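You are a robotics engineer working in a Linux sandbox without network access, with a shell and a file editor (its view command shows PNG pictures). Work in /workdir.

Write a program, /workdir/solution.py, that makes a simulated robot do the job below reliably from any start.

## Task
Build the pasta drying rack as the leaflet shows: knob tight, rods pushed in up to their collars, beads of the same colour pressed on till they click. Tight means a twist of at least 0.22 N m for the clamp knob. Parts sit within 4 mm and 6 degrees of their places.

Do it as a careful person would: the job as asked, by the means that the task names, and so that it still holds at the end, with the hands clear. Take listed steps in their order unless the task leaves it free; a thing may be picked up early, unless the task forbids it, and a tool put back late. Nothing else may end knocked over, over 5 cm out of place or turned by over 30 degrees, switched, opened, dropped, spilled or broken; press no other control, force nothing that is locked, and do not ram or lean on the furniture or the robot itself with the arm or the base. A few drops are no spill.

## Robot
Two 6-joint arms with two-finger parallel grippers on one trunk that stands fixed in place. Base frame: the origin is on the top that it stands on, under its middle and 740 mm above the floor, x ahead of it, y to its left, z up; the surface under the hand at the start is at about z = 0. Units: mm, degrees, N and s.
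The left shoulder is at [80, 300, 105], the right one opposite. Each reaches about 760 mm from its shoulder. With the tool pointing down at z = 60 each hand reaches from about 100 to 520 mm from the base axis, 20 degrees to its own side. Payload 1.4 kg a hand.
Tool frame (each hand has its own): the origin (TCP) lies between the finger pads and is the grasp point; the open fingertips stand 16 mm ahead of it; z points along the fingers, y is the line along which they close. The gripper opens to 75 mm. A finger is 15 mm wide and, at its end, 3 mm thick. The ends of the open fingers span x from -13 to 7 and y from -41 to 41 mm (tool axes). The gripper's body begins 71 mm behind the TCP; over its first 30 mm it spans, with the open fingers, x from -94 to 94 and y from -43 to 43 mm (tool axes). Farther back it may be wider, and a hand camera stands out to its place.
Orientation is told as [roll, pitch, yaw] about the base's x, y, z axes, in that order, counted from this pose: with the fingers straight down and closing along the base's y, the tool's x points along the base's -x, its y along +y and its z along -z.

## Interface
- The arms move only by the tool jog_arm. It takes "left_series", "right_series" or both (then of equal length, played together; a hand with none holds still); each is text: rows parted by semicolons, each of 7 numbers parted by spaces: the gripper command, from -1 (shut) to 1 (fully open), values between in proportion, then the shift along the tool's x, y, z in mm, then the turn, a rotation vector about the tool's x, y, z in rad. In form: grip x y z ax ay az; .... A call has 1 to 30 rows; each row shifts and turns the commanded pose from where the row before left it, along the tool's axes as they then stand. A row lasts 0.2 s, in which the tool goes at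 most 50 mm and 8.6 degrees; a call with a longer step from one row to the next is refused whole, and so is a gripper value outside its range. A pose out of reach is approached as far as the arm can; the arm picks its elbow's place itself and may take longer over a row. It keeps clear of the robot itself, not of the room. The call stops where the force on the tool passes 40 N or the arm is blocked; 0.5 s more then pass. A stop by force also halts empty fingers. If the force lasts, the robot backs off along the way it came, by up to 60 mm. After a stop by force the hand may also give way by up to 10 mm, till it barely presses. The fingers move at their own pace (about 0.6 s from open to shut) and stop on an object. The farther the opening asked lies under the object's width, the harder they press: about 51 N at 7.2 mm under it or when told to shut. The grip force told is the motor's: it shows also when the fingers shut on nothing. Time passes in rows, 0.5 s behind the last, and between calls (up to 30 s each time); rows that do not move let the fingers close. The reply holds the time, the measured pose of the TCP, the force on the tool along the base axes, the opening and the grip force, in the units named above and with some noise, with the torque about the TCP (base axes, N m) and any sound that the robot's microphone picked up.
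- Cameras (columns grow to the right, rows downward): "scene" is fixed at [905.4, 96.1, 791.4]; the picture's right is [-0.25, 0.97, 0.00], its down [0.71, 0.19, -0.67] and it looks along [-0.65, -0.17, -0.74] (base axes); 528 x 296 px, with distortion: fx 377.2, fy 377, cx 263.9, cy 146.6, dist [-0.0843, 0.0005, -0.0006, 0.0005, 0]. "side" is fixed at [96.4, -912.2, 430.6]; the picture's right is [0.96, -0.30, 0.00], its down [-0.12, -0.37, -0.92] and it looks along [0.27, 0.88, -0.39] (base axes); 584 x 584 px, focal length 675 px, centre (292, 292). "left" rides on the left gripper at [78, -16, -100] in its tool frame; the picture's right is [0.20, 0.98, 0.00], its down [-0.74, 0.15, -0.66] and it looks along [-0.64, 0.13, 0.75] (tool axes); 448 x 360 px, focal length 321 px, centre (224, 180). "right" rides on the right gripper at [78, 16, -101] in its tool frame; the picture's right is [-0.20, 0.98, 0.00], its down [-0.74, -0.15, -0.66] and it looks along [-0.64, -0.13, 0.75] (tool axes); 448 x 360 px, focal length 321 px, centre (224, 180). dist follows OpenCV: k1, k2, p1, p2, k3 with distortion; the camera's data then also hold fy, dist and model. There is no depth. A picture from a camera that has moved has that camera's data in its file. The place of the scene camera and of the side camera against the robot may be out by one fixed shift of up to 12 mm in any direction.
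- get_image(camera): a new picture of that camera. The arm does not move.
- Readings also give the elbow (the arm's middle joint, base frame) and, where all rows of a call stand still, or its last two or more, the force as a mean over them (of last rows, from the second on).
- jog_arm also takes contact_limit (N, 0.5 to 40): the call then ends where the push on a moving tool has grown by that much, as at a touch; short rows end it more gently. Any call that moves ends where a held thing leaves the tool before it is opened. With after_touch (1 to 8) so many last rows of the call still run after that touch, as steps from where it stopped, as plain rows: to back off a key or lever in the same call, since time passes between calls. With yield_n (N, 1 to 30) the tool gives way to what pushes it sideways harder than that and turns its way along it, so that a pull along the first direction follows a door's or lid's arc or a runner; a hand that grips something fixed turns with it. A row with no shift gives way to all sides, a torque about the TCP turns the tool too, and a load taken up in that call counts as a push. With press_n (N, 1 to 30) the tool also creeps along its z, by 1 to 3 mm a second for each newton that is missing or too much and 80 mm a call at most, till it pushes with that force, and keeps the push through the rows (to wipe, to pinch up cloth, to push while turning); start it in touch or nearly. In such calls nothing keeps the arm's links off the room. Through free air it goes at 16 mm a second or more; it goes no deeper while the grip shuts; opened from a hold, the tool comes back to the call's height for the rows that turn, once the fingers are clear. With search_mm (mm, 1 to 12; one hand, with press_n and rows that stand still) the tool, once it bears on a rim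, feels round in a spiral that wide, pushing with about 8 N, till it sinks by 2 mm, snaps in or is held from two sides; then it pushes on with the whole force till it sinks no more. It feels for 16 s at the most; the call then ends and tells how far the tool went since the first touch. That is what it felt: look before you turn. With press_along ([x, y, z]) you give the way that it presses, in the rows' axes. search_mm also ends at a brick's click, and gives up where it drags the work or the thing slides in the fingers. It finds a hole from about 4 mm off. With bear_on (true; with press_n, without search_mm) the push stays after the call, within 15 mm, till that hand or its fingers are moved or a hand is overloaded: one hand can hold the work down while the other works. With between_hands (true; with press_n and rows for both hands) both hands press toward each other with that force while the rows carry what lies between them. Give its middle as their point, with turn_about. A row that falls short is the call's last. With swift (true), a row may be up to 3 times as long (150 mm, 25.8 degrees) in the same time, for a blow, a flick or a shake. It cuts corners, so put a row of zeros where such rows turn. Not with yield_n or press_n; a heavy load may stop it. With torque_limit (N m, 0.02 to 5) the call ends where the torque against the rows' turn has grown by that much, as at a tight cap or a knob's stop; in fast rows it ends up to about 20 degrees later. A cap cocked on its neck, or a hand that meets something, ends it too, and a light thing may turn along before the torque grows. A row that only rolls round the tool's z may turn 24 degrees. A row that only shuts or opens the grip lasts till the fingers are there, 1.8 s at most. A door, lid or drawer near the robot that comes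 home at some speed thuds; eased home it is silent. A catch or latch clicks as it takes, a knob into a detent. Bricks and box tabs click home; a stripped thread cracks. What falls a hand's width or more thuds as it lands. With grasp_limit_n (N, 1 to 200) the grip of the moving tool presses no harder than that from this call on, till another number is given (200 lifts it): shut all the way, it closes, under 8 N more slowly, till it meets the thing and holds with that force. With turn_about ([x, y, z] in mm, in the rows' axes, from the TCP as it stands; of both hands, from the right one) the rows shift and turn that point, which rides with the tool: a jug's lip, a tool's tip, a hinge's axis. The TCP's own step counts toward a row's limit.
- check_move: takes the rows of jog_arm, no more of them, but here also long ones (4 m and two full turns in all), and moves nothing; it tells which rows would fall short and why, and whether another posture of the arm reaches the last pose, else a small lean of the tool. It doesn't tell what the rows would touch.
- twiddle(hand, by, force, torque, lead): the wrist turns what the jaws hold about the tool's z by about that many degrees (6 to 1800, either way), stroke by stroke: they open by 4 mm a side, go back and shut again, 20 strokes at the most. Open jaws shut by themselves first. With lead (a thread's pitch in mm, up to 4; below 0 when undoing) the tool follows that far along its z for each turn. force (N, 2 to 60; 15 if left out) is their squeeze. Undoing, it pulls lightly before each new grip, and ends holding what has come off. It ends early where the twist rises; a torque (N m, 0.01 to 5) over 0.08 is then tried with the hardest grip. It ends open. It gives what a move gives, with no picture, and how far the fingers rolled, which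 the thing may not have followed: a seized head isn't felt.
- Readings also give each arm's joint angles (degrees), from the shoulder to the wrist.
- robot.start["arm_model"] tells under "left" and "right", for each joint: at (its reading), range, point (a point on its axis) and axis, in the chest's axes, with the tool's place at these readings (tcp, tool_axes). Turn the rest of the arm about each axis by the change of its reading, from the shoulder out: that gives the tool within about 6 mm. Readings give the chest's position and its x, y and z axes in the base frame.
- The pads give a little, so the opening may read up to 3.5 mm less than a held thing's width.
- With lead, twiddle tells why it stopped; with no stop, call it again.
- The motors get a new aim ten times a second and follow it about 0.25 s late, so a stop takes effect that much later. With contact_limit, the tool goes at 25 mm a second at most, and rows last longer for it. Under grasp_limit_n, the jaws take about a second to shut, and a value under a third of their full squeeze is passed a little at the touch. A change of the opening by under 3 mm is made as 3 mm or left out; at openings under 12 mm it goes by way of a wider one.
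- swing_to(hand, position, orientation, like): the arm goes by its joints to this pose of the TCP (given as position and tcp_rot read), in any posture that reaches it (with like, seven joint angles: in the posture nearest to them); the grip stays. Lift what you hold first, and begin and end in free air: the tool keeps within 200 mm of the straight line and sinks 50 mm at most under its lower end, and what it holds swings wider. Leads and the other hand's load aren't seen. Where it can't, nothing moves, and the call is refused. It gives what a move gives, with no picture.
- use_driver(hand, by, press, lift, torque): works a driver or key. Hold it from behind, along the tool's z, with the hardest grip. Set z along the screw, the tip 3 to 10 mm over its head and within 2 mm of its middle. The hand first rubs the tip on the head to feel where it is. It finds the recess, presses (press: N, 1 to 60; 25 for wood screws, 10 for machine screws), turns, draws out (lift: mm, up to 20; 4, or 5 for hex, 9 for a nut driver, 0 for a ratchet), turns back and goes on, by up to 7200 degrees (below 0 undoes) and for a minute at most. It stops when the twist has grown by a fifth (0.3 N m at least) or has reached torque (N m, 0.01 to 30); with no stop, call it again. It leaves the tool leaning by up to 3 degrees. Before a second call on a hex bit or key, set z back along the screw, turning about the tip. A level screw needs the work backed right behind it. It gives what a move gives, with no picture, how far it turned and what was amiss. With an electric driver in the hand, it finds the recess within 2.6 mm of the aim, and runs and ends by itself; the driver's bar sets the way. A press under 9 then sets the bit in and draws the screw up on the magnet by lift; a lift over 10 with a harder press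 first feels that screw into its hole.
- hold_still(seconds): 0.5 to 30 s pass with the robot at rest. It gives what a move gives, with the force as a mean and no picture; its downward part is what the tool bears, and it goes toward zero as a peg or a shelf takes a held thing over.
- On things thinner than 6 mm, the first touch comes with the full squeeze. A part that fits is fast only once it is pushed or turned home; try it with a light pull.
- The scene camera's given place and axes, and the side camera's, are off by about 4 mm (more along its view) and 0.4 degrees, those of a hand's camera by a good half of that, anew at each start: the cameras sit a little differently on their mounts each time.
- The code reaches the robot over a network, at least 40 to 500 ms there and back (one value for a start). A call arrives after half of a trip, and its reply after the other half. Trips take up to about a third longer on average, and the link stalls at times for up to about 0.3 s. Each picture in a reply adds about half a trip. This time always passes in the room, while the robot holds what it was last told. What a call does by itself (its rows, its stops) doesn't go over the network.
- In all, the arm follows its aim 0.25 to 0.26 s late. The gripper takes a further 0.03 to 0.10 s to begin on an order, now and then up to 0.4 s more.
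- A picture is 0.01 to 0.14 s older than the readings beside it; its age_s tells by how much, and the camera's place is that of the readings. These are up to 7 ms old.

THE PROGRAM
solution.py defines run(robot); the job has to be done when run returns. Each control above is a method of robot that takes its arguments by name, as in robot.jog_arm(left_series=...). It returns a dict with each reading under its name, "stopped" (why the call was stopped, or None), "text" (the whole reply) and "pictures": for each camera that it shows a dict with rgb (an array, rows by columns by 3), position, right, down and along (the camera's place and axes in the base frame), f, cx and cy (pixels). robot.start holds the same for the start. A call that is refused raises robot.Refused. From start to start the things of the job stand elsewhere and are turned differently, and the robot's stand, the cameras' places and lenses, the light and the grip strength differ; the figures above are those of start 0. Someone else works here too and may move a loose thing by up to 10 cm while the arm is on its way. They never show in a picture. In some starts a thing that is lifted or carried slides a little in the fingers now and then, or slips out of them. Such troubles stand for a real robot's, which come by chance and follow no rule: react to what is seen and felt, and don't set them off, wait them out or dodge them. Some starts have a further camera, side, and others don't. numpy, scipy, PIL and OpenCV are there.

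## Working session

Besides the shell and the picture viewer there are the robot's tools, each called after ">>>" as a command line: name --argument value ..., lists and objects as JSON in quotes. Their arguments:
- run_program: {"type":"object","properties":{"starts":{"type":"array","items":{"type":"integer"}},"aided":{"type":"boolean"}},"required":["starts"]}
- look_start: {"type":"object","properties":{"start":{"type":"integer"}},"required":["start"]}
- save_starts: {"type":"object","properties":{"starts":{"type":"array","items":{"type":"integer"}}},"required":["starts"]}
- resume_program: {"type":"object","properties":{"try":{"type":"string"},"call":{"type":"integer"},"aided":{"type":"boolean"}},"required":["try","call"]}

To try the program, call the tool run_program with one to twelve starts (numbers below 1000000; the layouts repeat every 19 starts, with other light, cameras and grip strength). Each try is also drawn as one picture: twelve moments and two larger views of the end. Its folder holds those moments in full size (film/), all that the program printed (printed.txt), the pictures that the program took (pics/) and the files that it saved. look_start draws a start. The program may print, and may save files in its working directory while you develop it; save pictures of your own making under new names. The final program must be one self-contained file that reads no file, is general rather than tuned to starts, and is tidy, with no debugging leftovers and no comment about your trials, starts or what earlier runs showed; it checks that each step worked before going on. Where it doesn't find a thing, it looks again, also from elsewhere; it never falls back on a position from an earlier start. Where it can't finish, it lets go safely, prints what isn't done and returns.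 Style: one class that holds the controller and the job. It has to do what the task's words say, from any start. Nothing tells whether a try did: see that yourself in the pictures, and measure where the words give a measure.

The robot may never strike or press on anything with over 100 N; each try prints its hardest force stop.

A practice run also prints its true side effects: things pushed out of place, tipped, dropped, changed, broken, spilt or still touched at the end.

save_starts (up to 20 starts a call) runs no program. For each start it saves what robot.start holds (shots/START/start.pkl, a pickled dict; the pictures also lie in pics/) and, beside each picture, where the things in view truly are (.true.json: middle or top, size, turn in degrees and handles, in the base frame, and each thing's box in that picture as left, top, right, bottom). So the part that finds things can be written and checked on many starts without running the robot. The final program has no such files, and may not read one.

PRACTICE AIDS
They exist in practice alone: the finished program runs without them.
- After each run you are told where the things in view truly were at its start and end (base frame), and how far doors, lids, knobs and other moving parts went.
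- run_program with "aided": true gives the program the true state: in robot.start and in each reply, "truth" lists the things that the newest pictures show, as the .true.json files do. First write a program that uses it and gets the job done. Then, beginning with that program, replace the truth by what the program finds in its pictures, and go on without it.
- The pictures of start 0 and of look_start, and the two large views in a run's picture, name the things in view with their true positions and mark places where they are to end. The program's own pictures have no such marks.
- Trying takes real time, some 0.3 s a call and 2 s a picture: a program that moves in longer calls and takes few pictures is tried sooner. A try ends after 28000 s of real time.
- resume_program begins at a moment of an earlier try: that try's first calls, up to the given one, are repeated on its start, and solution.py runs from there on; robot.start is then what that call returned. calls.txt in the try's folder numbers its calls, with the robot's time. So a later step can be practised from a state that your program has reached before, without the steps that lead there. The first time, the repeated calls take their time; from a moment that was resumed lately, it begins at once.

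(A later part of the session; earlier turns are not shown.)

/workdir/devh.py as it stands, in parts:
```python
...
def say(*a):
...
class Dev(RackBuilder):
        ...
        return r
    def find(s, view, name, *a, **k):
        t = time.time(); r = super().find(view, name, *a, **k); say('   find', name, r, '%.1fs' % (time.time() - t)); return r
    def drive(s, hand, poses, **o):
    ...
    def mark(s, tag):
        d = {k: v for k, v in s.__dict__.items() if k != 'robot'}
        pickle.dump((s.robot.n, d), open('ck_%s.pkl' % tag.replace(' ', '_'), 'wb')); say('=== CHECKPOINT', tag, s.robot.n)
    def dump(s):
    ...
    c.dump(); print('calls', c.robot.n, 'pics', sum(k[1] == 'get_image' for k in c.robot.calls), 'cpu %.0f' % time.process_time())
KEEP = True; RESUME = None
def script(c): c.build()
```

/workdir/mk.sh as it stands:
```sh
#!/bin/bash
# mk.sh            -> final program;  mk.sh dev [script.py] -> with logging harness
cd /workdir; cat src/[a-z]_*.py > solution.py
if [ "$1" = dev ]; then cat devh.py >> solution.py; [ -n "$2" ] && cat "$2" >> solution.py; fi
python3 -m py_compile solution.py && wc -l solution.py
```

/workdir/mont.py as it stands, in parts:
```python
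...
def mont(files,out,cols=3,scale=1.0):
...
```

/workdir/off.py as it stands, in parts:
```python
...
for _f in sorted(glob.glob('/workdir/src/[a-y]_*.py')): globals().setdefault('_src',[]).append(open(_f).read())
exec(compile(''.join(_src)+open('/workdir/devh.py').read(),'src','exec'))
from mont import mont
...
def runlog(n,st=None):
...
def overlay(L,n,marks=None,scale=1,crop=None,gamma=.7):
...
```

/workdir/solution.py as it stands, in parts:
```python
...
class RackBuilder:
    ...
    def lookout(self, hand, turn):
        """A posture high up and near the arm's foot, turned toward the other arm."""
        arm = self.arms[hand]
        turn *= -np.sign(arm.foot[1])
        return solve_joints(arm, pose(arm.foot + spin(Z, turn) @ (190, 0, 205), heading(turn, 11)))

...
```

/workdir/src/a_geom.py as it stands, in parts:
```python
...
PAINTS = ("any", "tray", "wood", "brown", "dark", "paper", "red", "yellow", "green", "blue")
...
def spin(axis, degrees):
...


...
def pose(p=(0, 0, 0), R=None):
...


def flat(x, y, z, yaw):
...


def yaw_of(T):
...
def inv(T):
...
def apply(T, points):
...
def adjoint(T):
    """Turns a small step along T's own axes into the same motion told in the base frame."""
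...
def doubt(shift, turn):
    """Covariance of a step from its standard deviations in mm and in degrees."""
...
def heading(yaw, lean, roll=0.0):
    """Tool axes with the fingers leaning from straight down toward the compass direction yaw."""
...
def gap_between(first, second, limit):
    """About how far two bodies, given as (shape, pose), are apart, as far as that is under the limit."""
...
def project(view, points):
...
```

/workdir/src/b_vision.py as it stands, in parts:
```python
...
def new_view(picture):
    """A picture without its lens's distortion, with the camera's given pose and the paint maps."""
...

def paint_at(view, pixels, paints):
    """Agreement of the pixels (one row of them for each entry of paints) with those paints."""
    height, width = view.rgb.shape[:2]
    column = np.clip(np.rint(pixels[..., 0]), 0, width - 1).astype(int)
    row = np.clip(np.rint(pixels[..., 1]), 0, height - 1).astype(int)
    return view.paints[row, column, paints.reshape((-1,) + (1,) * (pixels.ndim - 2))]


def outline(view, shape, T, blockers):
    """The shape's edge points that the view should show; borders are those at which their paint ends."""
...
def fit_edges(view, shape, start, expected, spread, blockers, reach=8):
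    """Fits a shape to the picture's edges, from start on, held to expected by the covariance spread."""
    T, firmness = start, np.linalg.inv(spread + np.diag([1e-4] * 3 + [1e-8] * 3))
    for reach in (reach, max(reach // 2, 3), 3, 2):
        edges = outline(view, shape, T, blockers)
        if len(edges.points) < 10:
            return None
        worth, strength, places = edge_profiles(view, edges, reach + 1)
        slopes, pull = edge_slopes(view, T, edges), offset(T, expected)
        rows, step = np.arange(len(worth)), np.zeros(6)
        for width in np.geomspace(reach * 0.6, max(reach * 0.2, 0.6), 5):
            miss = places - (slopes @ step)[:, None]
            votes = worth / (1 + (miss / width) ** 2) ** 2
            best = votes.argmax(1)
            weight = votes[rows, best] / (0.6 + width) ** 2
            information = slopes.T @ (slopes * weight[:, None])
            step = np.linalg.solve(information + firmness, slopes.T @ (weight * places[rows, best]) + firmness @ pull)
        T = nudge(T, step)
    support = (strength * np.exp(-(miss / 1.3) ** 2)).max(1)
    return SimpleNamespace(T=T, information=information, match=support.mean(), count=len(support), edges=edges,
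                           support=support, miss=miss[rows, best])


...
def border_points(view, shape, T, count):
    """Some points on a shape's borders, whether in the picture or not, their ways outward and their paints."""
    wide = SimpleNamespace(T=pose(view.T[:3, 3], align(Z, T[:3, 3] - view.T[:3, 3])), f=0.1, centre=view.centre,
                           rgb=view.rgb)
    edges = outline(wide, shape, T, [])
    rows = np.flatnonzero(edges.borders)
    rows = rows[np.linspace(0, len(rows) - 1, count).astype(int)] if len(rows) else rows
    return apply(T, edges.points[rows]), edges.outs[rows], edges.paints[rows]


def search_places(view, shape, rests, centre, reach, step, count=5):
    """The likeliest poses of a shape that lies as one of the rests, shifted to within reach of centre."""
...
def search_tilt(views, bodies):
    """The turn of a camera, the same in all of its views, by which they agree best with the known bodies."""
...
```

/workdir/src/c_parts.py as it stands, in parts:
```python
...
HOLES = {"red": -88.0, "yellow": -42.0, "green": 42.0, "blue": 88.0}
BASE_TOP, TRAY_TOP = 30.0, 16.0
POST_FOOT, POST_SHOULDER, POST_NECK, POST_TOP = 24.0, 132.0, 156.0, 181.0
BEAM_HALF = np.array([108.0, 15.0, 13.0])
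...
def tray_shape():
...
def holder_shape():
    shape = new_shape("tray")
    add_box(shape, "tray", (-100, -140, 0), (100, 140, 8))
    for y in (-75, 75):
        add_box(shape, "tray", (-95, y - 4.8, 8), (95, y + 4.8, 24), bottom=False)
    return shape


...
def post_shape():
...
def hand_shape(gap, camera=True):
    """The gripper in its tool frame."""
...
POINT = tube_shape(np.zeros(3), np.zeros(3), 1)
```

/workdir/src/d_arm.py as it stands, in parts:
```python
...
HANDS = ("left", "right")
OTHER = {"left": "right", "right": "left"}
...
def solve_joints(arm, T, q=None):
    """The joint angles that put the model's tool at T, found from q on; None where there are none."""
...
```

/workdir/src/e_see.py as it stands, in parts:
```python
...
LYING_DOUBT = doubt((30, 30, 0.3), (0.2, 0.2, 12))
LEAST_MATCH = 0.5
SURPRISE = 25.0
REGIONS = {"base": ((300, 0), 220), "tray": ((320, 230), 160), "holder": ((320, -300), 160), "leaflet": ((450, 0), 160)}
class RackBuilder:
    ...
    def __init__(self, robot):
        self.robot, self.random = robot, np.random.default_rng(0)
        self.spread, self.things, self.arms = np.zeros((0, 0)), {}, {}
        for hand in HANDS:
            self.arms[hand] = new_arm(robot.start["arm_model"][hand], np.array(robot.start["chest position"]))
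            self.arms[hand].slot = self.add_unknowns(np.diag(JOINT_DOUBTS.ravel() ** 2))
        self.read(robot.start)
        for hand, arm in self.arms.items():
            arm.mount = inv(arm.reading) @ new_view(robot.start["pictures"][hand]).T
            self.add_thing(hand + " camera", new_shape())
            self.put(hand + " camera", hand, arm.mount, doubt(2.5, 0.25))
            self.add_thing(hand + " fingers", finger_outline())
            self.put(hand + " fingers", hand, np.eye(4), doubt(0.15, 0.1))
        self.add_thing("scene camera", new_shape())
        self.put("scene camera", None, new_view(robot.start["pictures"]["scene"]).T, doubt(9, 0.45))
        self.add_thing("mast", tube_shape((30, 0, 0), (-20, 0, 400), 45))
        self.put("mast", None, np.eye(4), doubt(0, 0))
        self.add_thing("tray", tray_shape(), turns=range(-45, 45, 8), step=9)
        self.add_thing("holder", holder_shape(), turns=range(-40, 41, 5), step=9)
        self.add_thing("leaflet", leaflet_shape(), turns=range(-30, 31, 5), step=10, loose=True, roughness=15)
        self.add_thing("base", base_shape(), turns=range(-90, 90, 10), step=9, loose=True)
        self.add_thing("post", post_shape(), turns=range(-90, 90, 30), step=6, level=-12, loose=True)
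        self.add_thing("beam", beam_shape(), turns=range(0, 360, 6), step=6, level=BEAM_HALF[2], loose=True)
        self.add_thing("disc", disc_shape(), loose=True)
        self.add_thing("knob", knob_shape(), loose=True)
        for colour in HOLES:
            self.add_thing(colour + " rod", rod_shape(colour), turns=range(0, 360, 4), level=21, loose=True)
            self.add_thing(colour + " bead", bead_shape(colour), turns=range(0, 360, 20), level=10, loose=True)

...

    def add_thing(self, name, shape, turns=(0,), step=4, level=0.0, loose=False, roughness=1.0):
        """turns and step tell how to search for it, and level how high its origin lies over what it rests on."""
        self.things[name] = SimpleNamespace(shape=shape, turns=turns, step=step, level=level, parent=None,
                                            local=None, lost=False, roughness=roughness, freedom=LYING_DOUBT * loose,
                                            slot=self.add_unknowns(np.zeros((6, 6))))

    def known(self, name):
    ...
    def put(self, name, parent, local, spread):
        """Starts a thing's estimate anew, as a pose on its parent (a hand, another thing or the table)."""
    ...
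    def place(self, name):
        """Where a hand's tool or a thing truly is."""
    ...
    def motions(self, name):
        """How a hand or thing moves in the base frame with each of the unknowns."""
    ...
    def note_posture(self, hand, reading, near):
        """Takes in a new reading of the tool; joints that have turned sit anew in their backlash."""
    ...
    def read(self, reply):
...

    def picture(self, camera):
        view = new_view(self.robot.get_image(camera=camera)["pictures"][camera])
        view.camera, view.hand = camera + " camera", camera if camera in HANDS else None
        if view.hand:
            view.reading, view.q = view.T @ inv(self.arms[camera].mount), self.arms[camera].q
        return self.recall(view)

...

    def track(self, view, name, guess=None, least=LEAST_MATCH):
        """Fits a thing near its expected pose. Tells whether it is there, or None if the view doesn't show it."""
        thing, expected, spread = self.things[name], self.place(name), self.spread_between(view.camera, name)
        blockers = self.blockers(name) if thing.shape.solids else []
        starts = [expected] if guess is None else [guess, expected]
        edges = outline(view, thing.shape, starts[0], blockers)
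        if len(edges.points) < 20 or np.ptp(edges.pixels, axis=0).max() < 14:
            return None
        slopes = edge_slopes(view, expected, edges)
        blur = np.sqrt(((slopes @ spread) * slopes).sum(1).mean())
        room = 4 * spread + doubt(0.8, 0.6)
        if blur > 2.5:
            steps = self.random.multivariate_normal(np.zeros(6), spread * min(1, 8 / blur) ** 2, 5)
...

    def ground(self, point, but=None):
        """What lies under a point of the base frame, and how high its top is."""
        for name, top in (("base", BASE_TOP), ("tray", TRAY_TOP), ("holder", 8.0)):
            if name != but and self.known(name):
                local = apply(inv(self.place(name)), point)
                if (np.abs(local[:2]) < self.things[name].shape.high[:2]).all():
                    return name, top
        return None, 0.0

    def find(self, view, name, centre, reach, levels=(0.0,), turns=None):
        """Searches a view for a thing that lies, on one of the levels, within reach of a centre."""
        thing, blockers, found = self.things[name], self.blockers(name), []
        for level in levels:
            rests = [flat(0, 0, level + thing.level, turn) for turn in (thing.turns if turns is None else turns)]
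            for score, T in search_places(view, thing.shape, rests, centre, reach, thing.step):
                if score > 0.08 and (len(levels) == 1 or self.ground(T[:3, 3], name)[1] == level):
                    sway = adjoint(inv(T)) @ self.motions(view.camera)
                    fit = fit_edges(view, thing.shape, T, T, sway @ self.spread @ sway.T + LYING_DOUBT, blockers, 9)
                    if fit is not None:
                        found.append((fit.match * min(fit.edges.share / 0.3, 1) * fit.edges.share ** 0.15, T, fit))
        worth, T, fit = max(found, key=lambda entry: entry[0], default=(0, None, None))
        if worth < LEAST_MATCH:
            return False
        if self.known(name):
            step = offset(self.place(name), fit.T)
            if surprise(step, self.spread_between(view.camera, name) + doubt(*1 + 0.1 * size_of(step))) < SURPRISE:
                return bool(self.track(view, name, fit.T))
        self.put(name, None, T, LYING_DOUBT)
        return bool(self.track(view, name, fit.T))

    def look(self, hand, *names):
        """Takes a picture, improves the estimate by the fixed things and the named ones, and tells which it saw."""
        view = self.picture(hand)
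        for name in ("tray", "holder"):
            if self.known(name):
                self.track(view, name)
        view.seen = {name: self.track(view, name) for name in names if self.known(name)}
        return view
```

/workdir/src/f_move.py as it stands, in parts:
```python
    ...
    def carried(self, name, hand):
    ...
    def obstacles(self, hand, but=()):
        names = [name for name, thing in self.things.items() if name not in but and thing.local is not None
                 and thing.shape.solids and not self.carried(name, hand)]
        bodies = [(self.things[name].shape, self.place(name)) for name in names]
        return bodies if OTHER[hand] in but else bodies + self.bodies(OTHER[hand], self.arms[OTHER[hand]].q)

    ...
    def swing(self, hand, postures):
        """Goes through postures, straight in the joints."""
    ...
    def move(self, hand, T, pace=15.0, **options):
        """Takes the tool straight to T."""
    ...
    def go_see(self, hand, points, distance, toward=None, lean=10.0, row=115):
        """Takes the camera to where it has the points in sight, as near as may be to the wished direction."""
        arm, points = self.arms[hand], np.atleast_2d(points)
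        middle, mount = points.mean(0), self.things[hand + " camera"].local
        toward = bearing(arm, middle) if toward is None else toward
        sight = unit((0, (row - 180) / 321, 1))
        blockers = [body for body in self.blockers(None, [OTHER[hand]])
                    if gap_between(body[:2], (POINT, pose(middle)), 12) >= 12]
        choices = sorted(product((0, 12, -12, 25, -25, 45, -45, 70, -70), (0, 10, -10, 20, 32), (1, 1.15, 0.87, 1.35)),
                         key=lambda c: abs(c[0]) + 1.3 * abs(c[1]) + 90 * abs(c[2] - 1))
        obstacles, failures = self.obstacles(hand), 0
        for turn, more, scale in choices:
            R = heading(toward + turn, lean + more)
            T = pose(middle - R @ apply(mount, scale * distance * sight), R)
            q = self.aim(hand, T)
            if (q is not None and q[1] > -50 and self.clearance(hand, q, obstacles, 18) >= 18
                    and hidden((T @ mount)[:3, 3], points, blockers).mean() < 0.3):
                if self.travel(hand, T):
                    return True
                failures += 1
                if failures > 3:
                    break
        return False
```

```bash
cd /workdir; cat runs/008_start28/log.txt | head -30; cat > t14.py <<'E'
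from off import *
ims=[]
for st in (22,23):
    L=runlog(8,st)
    ns=[k[0] for k in L['calls'] if k[1]=='get_image']
    ims+=[overlay(L,n,None,1) for n in ns[-6:]]
mont(ims,'v/a.png',3)
E
python3 t14.py; cat mont.py lib.py; cat shapes_dev.py | head -30
```

```text
#1 t3 l 9r  d[  0.6   0.7 114. ] at[393.8 297.6 226.2] e[-1.9  0.2 -3.8] F[-0.4 -0.4 -2.1] M[-0.01, -0.02, -0.02] gap75.0/0 
#2 t4 l 6r  d[-142.     1.4  -20.1] at[251.7 299.1 206.1] e[ 3.3 -0.6  4.2] F[ 1.5 -1.2  2.5] M[-0.01, 0.02, 0.0] gap75.0/0 
#3 t7 r 9r  d[  1.7  -0.1 111.7] at[ 396.  -296.7  228.9] e[-0.7  0.2 -1.1] F[ 4.5 -1.1  3.3] M[0.03, 0.07, 0.05] gap75.0/0 
#4 t9 r 6r  d[-145.    -2.9  -26.6] at[ 251.1 -299.6  202.3] e[ 2.7 -0.1  0.4] F[ 0.8 -0.2  1.3] M[0.02, -0.03, 0.03] gap75.0/0 
#5 t9 PIC scene
    base         True m0.59 n301 d[ 3.9  7.8 -4.1] [ 0.4  0.8 -2. ] -> [240.6 -31.3  -0. ] y7.9 t0.1
   find base True 0.8s
   find tray False 0.3s
#6 t12 l 10r  d[ -89.7 -156.4   -4.8] at[162.  142.6 201.3] e[ 1.8  2.2 -0.6] F[ 1.3  0.5 -0.5] M[0.0, 0.02, -0.04] gap75.0/0 
#7 t12 PIC left
#8 t14 l 6r  d[59.  60.9 -3.4] at[220.9 203.4 197.9] e[-1.7 -2.1 -4.1] F[-1.1 -0.4 -0.7] M[-0.01, -0.05, 0.03] gap75.0/0 
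#9 t14 PIC left
#10 t17 l 7r  d[24.1 95.3  5.4] at[245.4 299.2 203.2] e[-2.9 -0.4  1.4] F[-0.3 -0.5 -1.6] M[0.04, -0.02, 0.03] gap75.0/0 
#11 t17 PIC left
    left fingers True m0.93 n112 d[ 1.   0.2 -3. ] [-0.2  0.  -0.3] -> [161.9 142.8 201.5] y122.4 t169.7
    base         True m0.80 n242 d[ -4.5  11.5 -12.1] [ 1.2  2.9 -1.5] -> [254.1 -25.2  -0. ] y7.4 t0.1
Traceback (most recent call last):
  File "solution.py", line 1219, in run
    try: script(c)
         ~~~~~~^^^
  File "solution.py", line 1223, in script
    def script(c): c.build()
                   ~~~~~~~^^
  File "solution.py", line 1152, in build
    self.survey()
    ~~~~~~~~~~~^^
  File "solution.py", line 1130, in survey
    self.find(view, "post", self.place("tray")[:3, 3], 120, [TRAY_TOP])
                            ~~~~~~~~~~^^^^^^^^
  File "solution.py", line 786, in place
import sys,cv2,numpy as np,os
def mont(files,out,cols=3,scale=1.0):
    ims=[]
    for f in files:
        im=cv2.imread(f) if isinstance(f,str) else f
        im=cv2.resize(im,None,fx=scale,fy=scale,interpolation=cv2.INTER_CUBIC)
        if isinstance(f,str): cv2.putText(im,os.path.basename(f)[:-4],(4,16),0,0.55,(0,255,255),1)
        ims.append(im)
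    h=max(i.shape[0] for i in ims); w=max(i.shape[1] for i in ims)
    rows=(len(ims)+cols-1)//cols
    M=np.zeros((rows*h,cols*w,3),np.uint8)
    for k,im in enumerate(ims): M[(k//cols)*h:(k//cols)*h+im.shape[0],(k%cols)*w:(k%cols)*w+im.shape[1]]=im
    cv2.imwrite(out,M)
if __name__=='__main__':
    mont(sys.argv[3:],'/workdir/v/a.png',int(sys.argv[1]),float(sys.argv[2]))
import pickle,json,cv2,numpy as np,glob
def load(s):
    d=pickle.load(open(f'/workdir/shots/{s}/start.pkl','rb'))
    T={}
    for f in glob.glob(f'/workdir/shots/{s}/pics/*.true.json'):
        for t in json.load(open(f))['things']: T[t['name']]=t
    return d,T
D0=dict(base_h=30,base_x=95,base_y=75,hole_x=13.3,hole_y=9.3,pad=3,tray_h=16,tray_x=120,tray_y=120,rh_h=8,rh_x=100,rh_y=140,
 rail0=-75,rail1=75,rail_w=4,rail_h=24,rail_x=95,
 ten_x=13,ten_y=9,ten_h=24,body_x=18,body_y=13,body_h=132,top_x=13,top_y=9,top_h=157,stud_r=4,stud_h=181,
 beam_x=108,beam_y=15,beam_z=13,bh_x=13.3,bh_y=9.3,s1=42,s2=92,bore=5.5,ring=11,tri_w=10,tri_b=-12,tri_t=12,
 disc_r=18,disc_h=12,disc_hole=4.6,knob_r=16.5,knob_h=30,knob_u=17,neck=10,
 rod_r=5.2,tip_r=4,tip_l=11,col_r=9,col_f=-15,col_b=-21,head_r=11,head_a=-98,head_b=-106,head_c=-112,head_e=6,
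 bead_r=10,bead_a=-7,bead_b=5,bead_f=7.5,bead_e=6,bead_hole=4.5,
 f_x0=-4.5,f_x1=-42,f_n0=6.5,f_n1=9,f_t0=3,f_t1=7,f_z=16,f_xt=1)
COL=('red','yellow','green','blue')
def build(name,D,gap=75):
    d=SimpleNamespace(**D); s=new_shape()
    if name=='base':
        add_box(s,'wood',(-d.base_x,-d.base_y,d.pad),(d.base_x,d.base_y,d.base_h),False); add_outline(s,'wood',rectangle(d.hole_x,d.hole_y,d.base_h),Z,False)
    elif name=='tray': add_box(s,'tray',(-d.tray_x,-d.tray_y,0),(d.tray_x,d.tray_y,d.tray_h),False)
    elif name=='holder':
        add_box(s,'tray',(-d.rh_x,-d.rh_y,0),(d.rh_x,d.rh_y,d.rh_h),False)
        for y in(d.rail0,d.rail1): add_box(s,'tray',(-d.rail_x,y-d.rail_w,d.rh_h),(d.rail_x,y+d.rail_w,d.rail_h),False)
    elif name=='post':
        add_box(s,'brown',(-d.ten_x,-d.ten_y,0),(d.ten_x,d.ten_y,d.ten_h)); add_box(s,'brown',(-d.body_x,-d.body_y,d.ten_h),(d.body_x,d.body_y,d.body_h))
        add_box(s,'brown',(-d.top_x,-d.top_y,d.body_h),(d.top_x,d.top_y,d.top_h),False)
        add_lathe(s,'any',Z,[(d.top_h,d.stud_r),(d.stud_h-1.3,d.stud_r),(d.stud_h,d.stud_r-1)],[2])
    elif name=='beam':
        add_box(s,'wood',(-d.beam_x,-d.beam_y,-d.beam_z),(d.beam_x,d.beam_y,d.beam_z)); add_outline(s,'wood',rectangle(d.bh_x,d.bh_y,d.beam_z),Z,False)
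        for c,x in zip(COL,(-d.s2,-d.s1,d.s1,d.s2)):
            add_outline(s,c,[(x-d.tri_w,d.tri_b,d.beam_z),(x+d.tri_w,d.tri_b,d.beam_z),(x,d.tri_t,d.beam_z)],Z)
            add_circle(s,c,np.array([x,-d.beam_y,0]),-Y,d.ring); add_circle(s,'any',np.array([x,-d.beam_y,0]),-Y,d.bore); add_circle(s,'wood',np.array([x,d.beam_y,0]),Y,d.bore,False)
    elif name=='disc':
        add_lathe(s,'brown',Z,[(0,d.disc_r),(d.disc_h,d.disc_r)],[0,1]); add_circle(s,'brown',Z*d.disc_h,Z,d.disc_hole,False)
    elif name=='knob':
        add_lathe(s,'dark',Z,[(0,d.neck),(d.knob_u,d.neck)],[0]); add_lathe(s,'dark',Z,[(d.knob_u,d.knob_r),(d.knob_h,d.knob_r)],[0,1])
```

View /workdir/v/a.png

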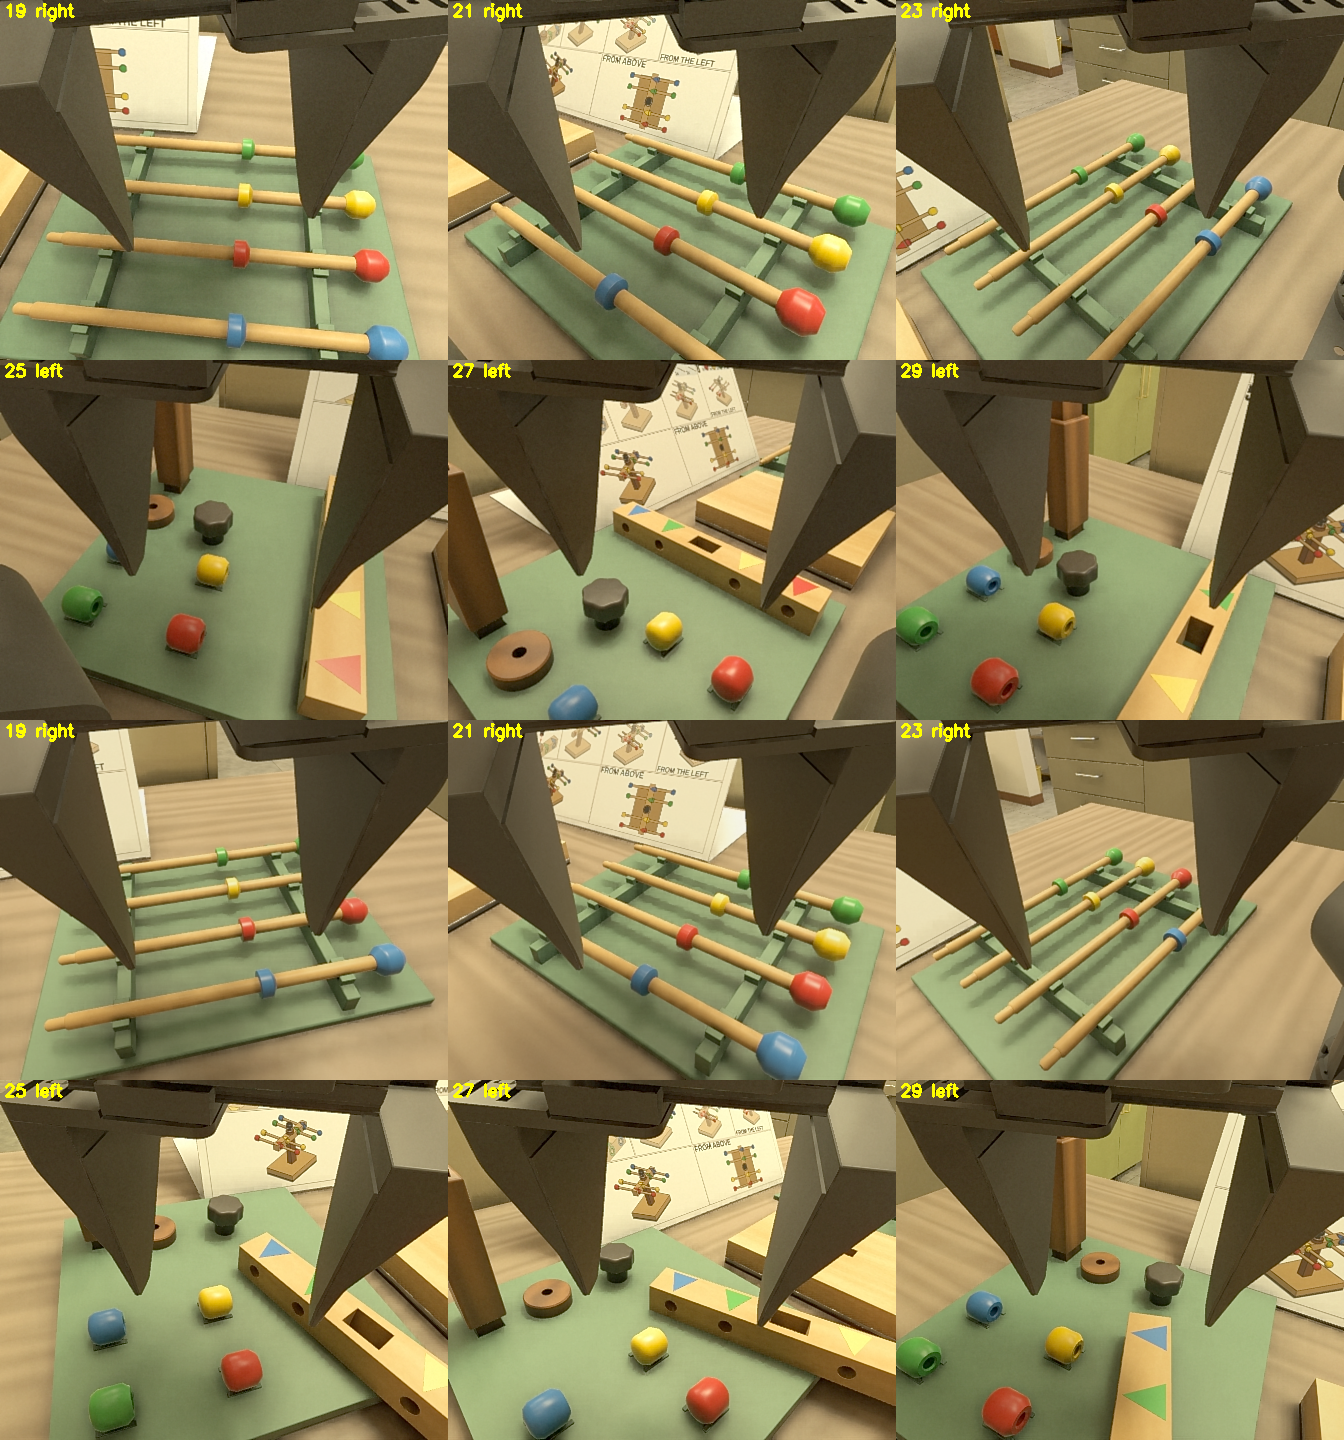

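```bash
cd /workdir; cat > t14.py <<'E'
from off import *
ims=[]
for st in (28,22,23,19):
    L=runlog(8,st)
    ns=[k[0] for k in L['calls'] if k[1]=='get_image']
    ims+=[overlay(L,ns[0],None,1.3)]
    if st==28:
        v=new_view([k for k in L['calls'] if k[1]=='get_image'][0][3]['pictures']['scene'])
        ex=[cv2.resize(cv2.cvtColor((v.paints[...,i]*255).astype(np.uint8),cv2.COLOR_GRAY2BGR),None,fx=1.3,fy=1.3) for i in (1,2)]
        print(search_places(v,tray_shape(),[flat(0,0,0,a) for a in range(-45,45,8)],*REGIONS['tray'],9))
mont(ims+ex,'v/a.png',2)
E
python3 t14.py
```

```text
[(np.float32(0.42750725), array([[  1.  ,   0.09,   0.  , 320.  ],
       [ -0.09,   1.  ,   0.  , 205.  ],
       [  0.  ,   0.  ,   1.  ,   0.  ],
       [  0.  ,   0.  ,   0.  ,   1.  ]])), (np.float32(0.3617234), array([[  1.  ,  -0.05,   0.  , 392.  ],
       [  0.05,   1.  ,   0.  , 196.  ],
       [  0.  ,   0.  ,   1.  ,   0.  ],
       [  0.  ,   0.  ,   0.  ,   1.  ]])), (np.float32(0.35749707), array([[  0.97,   0.22,   0.  , 365.  ],
       [ -0.22,   0.97,   0.  , 187.  ],
       [  0.  ,   0.  ,   1.  ,   0.  ],
       [  0.  ,   0.  ,   0.  ,   1.  ]])), (np.float32(0.3553631), array([[  0.93,   0.36,   0.  , 356.  ],
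       [ -0.36,   0.93,   0.  , 178.  ],
       [  0.  ,   0.  ,   1.  ,   0.  ],
       [  0.  ,   0.  ,   0.  ,   1.  ]])), (np.float32(0.35266048), array([[  1.  ,   0.09,   0.  , 313.  ],
       [ -0.09,   1.  ,   0.  , 196.  ],
       [  0.  ,   0.  ,   1.  ,   0.  ],
       [  0.  ,   0.  ,   0.  ,   1.  ]]))]
```

View /workdir/v/a.png

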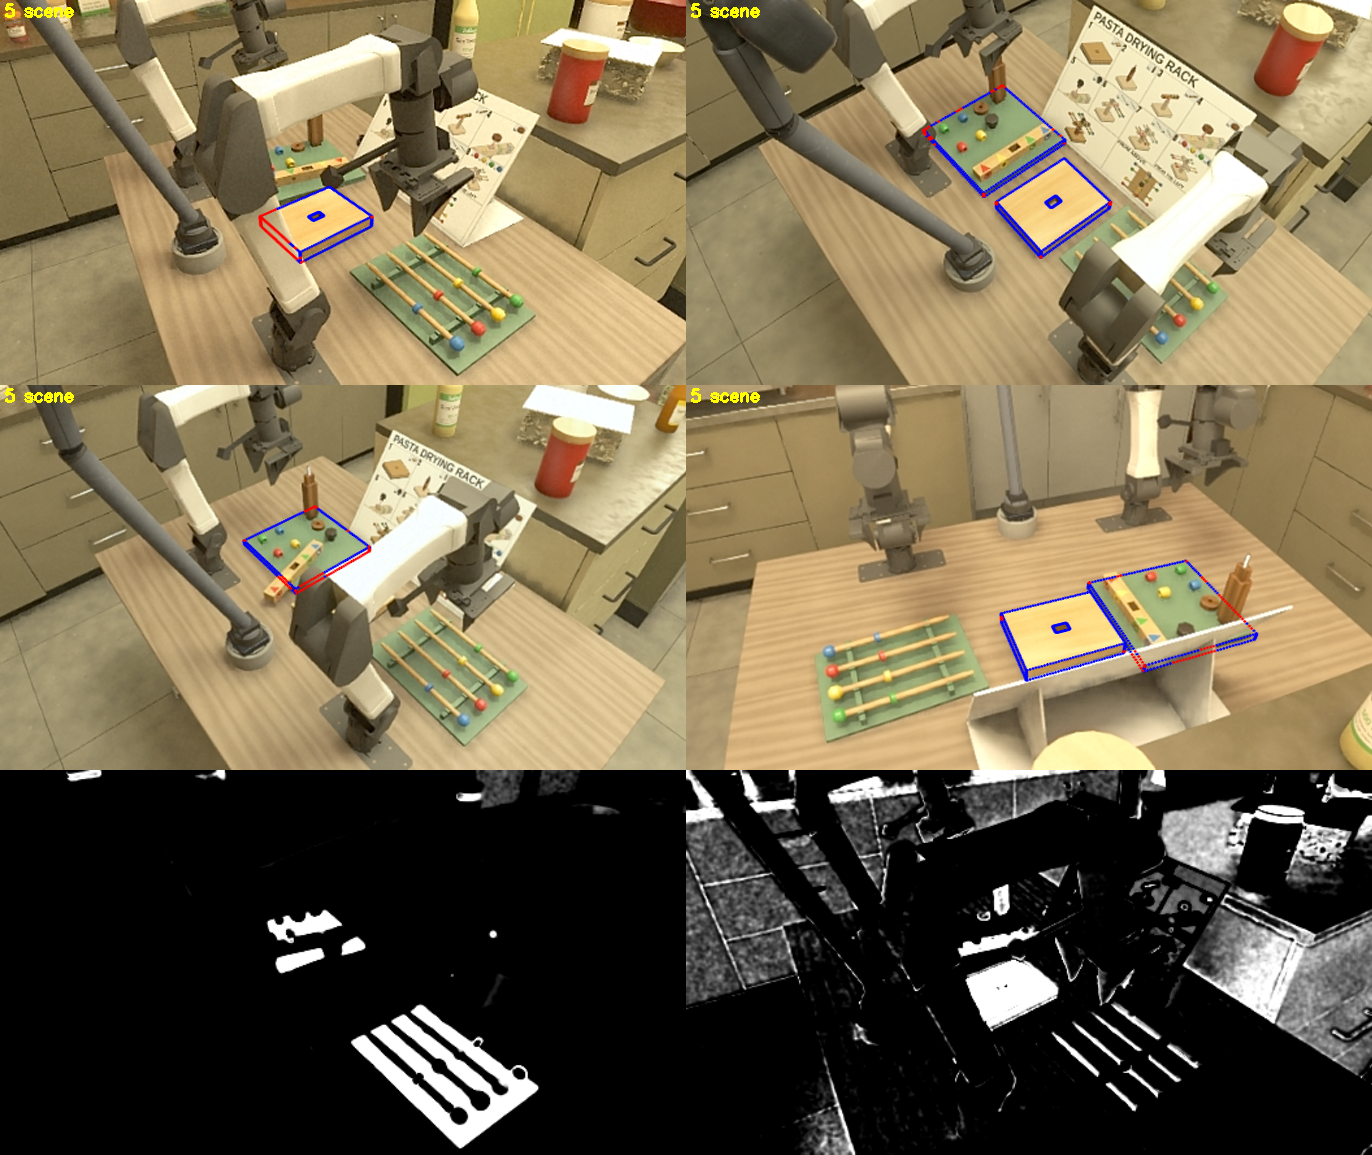

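```bash
cd /workdir; python3 - <<'E'
import re
p='src/b_vision.py'; s=open(p).read()
s=s.replace('''def paint_at(view, pixels, paints):''','''def patched(shots):
    """One picture from (picture, bodies) pairs of a fixed camera, each pixel from where the bodies are farthest."""
    view, rooms = new_view(shots[0][0]), []
    for _, bodies in shots:
        free = np.ones(view.rgb.shape[:2], np.uint8)
        for shape, T in bodies:
            corners = np.clip(project(view, apply(T, shape.cloud)), -5000, 5000).astype(np.int32)
            cv2.fillConvexPoly(free, cv2.convexHull(corners), 0)
        rooms.append(cv2.distanceTransform(free, cv2.DIST_L2, 3) - cv2.distanceTransform(1 - free, cv2.DIST_L2, 3))
    choice = np.argmax(rooms, axis=0)[None, ..., None]
    return dict(shots[0][0], rgb=np.take_along_axis(np.array([shot[0]["rgb"] for shot in shots]), choice, 0)[0])


def paint_at(view, pixels, paints):''')
s=s.replace('''    return SimpleNamespace(T=T, information=information, match=support.mean(), count=len(support), edges=edges,
                           support=support, miss=miss[rows, best])''','''    colours = paint_at(view, edges.pixels - 2 * edges.normals, edges.paints)[edges.paints >= PAINTS.index("red")]
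    return SimpleNamespace(T=T, information=information, match=support.mean(), count=len(support), edges=edges,
                           support=support, colours=colours)''')
s=s.replace('''    rows = rows[np.linspace(0, len(rows) - 1, count).astype(int)] if len(rows) else rows
''','''    if len(rows):
        shares = np.cumsum(np.bincount(edges.paints[rows])[edges.paints[rows]] ** -0.6)
        rows = rows[np.searchsorted(shares, np.linspace(0, shares[-1], count))]
''')
open(p,'w').write(s)

p='src/e_see.py'; s=open(p).read()
a=s.index('    def picture(self, camera):'); b=s.index('    def track(self')
s=s[:a]+'''    def picture(self, hand):
        view = new_view(self.robot.get_image(camera=hand)["pictures"][hand])
        arm, other = self.arms[hand], OTHER[hand]
        view.camera, view.hand, view.reading, view.q = hand + " camera", hand, view.T @ inv(arm.mount), arm.q
        view.fingers, view.bodies = hand_shape(round(arm.gap), False), self.bodies(other, self.arms[other].q)
        return self.recall(view)

    def recall(self, view):
        """Sets the estimate to the posture in which a view was taken."""
        if view.hand:
            self.note_posture(view.hand, view.reading, view.q)
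        view.T = self.place(view.camera)
        return view

    def solids(self, but=()):
        return [(thing.shape, self.place(name)) for name, thing in self.things.items()
                if name not in but and thing.local is not None and thing.shape.solids]

    def blockers(self, view, name):
        """All that may hide a thing in a view."""
        if not self.things[name].shape.solids:
            return [(*body, 0.7) for body in self.solids()]
        own = [(view.fingers, view.T @ inv(self.things[view.camera].local))] if view.hand else []
        return [(*body, 0.7) for body in self.solids([name]) + view.bodies + own]

'''+s[b:]
s=s.replace('''        blockers = self.blockers(name) if thing.shape.solids else []
''','''        blockers = self.blockers(view, name)
''')
a=s.index('    def find(self'); b=s.index('    def look(self')
s=s[:a]+'''    def judge(self, views, name, T):
        """How well the views show a thing that lies about at T, and its fit in each of them."""
        fits, shape = [], self.things[name].shape
        for view in views:
            sway = adjoint(inv(T)) @ view.sway
            spread = sway @ self.spread @ sway.T + doubt((6, 6, 0.3), (0.2, 0.2, 400 / shape.radius))
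            fits.append(fit_edges(view, shape, T, T, spread, self.blockers(view, name), 9))
        shown = [fit for fit in fits if fit]
        if not shown:
            return 0, fits
        colours = np.concatenate([fit.colours for fit in shown])
        worth = np.average([fit.match for fit in shown], weights=[fit.count for fit in shown])
        share = min(sum(fit.edges.share for fit in shown), 1)
        return worth * min(share / 0.3, 1) * share ** 0.15 * (1 - 0.5 * (1 - colours).sum() / (len(colours) + 3)), fits

    def find(self, views, name, centre, reach, levels=(0.0,), turns=None):
        """Searches views for a thing that lies, on one of the levels, within reach of a centre."""
        thing, guesses = self.things[name], []
        for view, level in product(views, levels):
            view.sway = self.motions(self.recall(view).camera)
            rests = [flat(0, 0, level + thing.level, turn) for turn in (thing.turns if turns is None else turns)]
            guesses += [(score, T) for score, T in search_places(view, thing.shape, rests, centre, reach, thing.step)
                        if score > 0.08 and (len(levels) == 1 or level in self.ground(T[:3, 3], name))]
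        guesses = [T for _, T in sorted(guesses, key=lambda guess: -guess[0])[:8]]
        guesses += [T @ flat(0, 0, 0, turn) for T in guesses[:2] for turn in thing.twins]
        worth, fits, T = max(((*self.judge(views, name, T), T) for T in guesses), key=lambda entry: entry[0],
                             default=(0, None, None))
        if worth < LEAST_WORTH:
            return False
        sightings = sorted(((view, inv(view.T) @ fit.T, fit.match * fit.count) for view, fit in zip(views, fits) if fit),
                           key=lambda sighting: -sighting[2])
        self.put(name, None, T, LYING_DOUBT)
        for view, local, _ in sightings:
            self.track(self.recall(view), name, view.T @ local)
        return True

'''+s[b:]
s=s.replace('''    def ground(self, point, but=None):
        """What lies under a point of the base frame, and how high its top is."""
        for name, top in (("base", BASE_TOP), ("tray", TRAY_TOP), ("holder", 8.0)):
            if name != but and self.known(name):
                local = apply(inv(self.place(name)), point)
                if (np.abs(local[:2]) < self.things[name].shape.high[:2]).all():
                    return name, top
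        return None, 0.0
''','''    def ground(self, point, but=None):
        """The heights on which a thing at a point of the base frame may rest: two where it is near an edge."""
        levels = []
        for name, top in (("base", BASE_TOP), ("tray", TRAY_TOP), ("holder", HOLDER_TOP)):
            if name != but and self.known(name):
                beyond = (np.abs(apply(inv(self.place(name)), point)) - self.things[name].shape.high)[:2].max()
                if beyond < -10:
                    return [top]
                levels += [top] * int(beyond < 10)
        return levels + [0.0]
''')
s=s.replace("LEAST_MATCH = 0.5\n","LEAST_MATCH, LEAST_WORTH = 0.5, 0.45\n")
s=s.replace('''step=4, level=0.0, loose=False, roughness=1.0):
        """turns and step tell how to search for it, and level how high its origin lies over what it rests on."""
        self.things[name] = SimpleNamespace(shape=shape, turns=turns, step=step, level=level, parent=None,''','''twins=(), step=4, level=0.0, loose=False, roughness=1.0):
        """A search tries the turns at places a step apart, then the twins: turns that hardly change the outline.

        level tells how high the thing's origin lies over what it rests on."""
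        self.things[name] = SimpleNamespace(shape=shape, turns=turns, twins=twins, step=step, level=level, parent=None,''')
s=s.replace('''self.add_thing("post", post_shape(), turns=range(-90, 90, 30), step=6''','''self.add_thing("post", post_shape(), turns=range(-90, 90, 30), twins=[90], step=6''')
s=s.replace('''turns=range(0, 360, 6), step=6, level=BEAM_HALF[2]''','''turns=range(0, 360, 6), twins=[180], step=6, level=BEAM_HALF[2]''')
s=s.replace('''turns=range(0, 360, 20), level=10, loose=True)''','''twins=range(30, 360, 30), level=10, loose=True)''')
open(p,'w').write(s)
p='src/c_parts.py'; s=open(p).read()
s=s.replace("BASE_TOP, TRAY_TOP = 30.0, 16.0","BASE_TOP, TRAY_TOP, HOLDER_TOP = 30.0, 16.0, 8.0").replace("(100, 140, 8))","(100, 140, HOLDER_TOP))").replace("y - 4.8, 8)","y - 4.8, HOLDER_TOP)")
open(p,'w').write(s)
p='src/f_move.py'; s=open(p).read()
s=s.replace('''        names = [name for name, thing in self.things.items() if name not in but and thing.local is not None
                 and thing.shape.solids and not self.carried(name, hand)]
        bodies = [(self.things[name].shape, self.place(name)) for name in names]
''','''        bodies = self.solids([*but, *(name for name in self.things if self.carried(name, hand))])
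''')
s=s.replace('''        blockers = [body for body in self.blockers(None, [OTHER[hand]])
                    if gap_between(body[:2], (POINT, pose(middle)), 12) >= 12]
''','''        blockers = [(*body, 0) for body in self.obstacles(hand) if gap_between(body, (POINT, pose(middle)), 12) >= 12]
''')
open(p,'w').write(s)
E
cat > src/g_job.py <<'E'

    # ------------------------------------------------------------ finding the things

    def lookout(self, hand, turn):
        """A posture high up and near the arm's foot, turned toward the other arm."""
        arm = self.arms[hand]
        turn *= -np.sign(arm.foot[1])
        return solve_joints(arm, pose(arm.foot + spin(Z, turn) @ (190, 0, 205), heading(turn, 11)))

    def arm_bodies(self):
        return [body for hand, arm in self.arms.items() for body in self.bodies(hand, arm.q)]

    def look_round(self):
        """Lifts the hands and turns them over the table. Gives the fixed camera's view and each hand's views."""
        shots, views = [(self.robot.start["pictures"]["scene"], self.arm_bodies())], {hand: [] for hand in HANDS}
        for hand, arm in self.arms.items():
            self.move(hand, pose((*arm.reading[:2, 3], 230), heading(0, 28)), 30)
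            self.swing(hand, [arm.q, self.lookout(hand, -25)])
        for hand, arm in self.arms.items():
            for turn in (58, 30, 0):
                self.swing(hand, [arm.q, self.lookout(hand, turn)])
                views[hand].append(self.picture(hand))
                if turn == 58:
                    shots.append((self.robot.get_image(camera="scene")["pictures"]["scene"], self.arm_bodies()))
        overview = new_view(patched(shots))
        overview.camera, overview.hand, overview.bodies = "scene camera", None, []
        return overview, views

    def survey(self):
        """Finds the trays, the leaflet and the parts, and learns the arms' errors on the way."""
        overview, views = self.look_round()
        self.mark("round")
        self.take_bearings(overview, views)
        self.mark("bearings")
        rods = self.views_of("right", self.place("holder"), ((None, 5, 0, 0), (50, 15, 0, 0), (-35, 15, 0, 0)))
        parts = self.views_of("left", self.place("tray"), ((None, 5, -30, 0), (-50, 15, 0, -40), (20, 15, 40, 0)))
        self.rods, self.parts = rods, parts
        self.mark("views")
        self.find_parts(rods, parts)

    def views_of(self, hand, T, ways):
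        views = []
        for toward, lean, x, y in ways:
            if self.go_see(hand, apply(T, (x, y, 20)), 285, toward, lean, 140):
                views.append(self.picture(hand))
        return views

    def take_bearings(self, overview, views):
        for name in ("base", "tray", "holder"):
            self.find([overview], name, *REGIONS[name])
        for hand in HANDS:
            names = [name for name in ("base", "tray") if self.known(name)]
            for view in views[hand]:
                self.track(self.recall(view), hand + " fingers")
            tilt = pose(R=search_tilt(views[hand], [(self.things[name].shape, self.place(name)) for name in names]))
            guesses = [{name: inv(view.T @ tilt) @ self.place(name) for name in names} for view in views[hand]]
            for view, guess in zip(views[hand], guesses):
                for name in names:
                    self.track(self.recall(view), name, view.T @ guess[name], 0.6)
        both = views["left"] + views["right"]
        for name in ("base", "tray", "leaflet"):
            if not self.known(name):
                self.find(both, name, *REGIONS[name])
        self.find(views["left"], "post", self.place("tray")[:3, 3], 130, [TRAY_TOP])

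    def find_parts(self, rods, parts):
        holder = self.place("holder")
        for colour in HOLES:
            self.find(rods, colour + " rod", holder[:3, 3], 100, [HOLDER_TOP], yaw_of(holder) + np.array([-3, 0, 3]))
        for view in rods:
            self.track(self.recall(view), "holder")
        for name in ("beam", *(colour + " bead" for colour in HOLES), "disc", "knob"):
            self.find(parts, name, self.place("tray")[:3, 3], 140, [TRAY_TOP])
        for view in parts:
            self.track(self.recall(view), "tray")

    def build(self):
        self.survey()
E
python3 - <<'E'
p='/workdir/devh.py'; s=open(p).read()
s=s.replace('''    def find(s, view, name, *a, **k):
        t = time.time(); r = super().find(view, name, *a, **k); say('   find', name, r, '%.1fs' % (time.time() - t)); return r''','''    def judge(s, views, name, T):
        r = super().judge(views, name, T); s.worths.append((round(float(r[0]), 2), T[:3, 3].round().astype(int).tolist(), round(yaw_of(T)))); return r
    def find(s, view, name, *a, **k):
        t = time.time(); s.worths = []; r = super().find(view, name, *a, **k); say('   find', name, r, '%.1fs' % (time.time() - t), sorted(s.worths)[::-1][:4]); return r''')
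s=s.replace('''        d = {k: v for k, v in s.__dict__.items() if k != 'robot'}
''','''        if not CKS: return
        d = {k: v for k, v in s.__dict__.items() if k != 'robot'}
''').replace("KEEP = True; RESUME = None","KEEP = True; RESUME = None; CKS = True")
open(p,'w').write(s)
E
./mk.sh dev; df -h /workdir | tail -1; du -sh runs
```

```text
1294 solution.py
/dev/vda        252G  1.8G   80G   3% /
330M	runs
```

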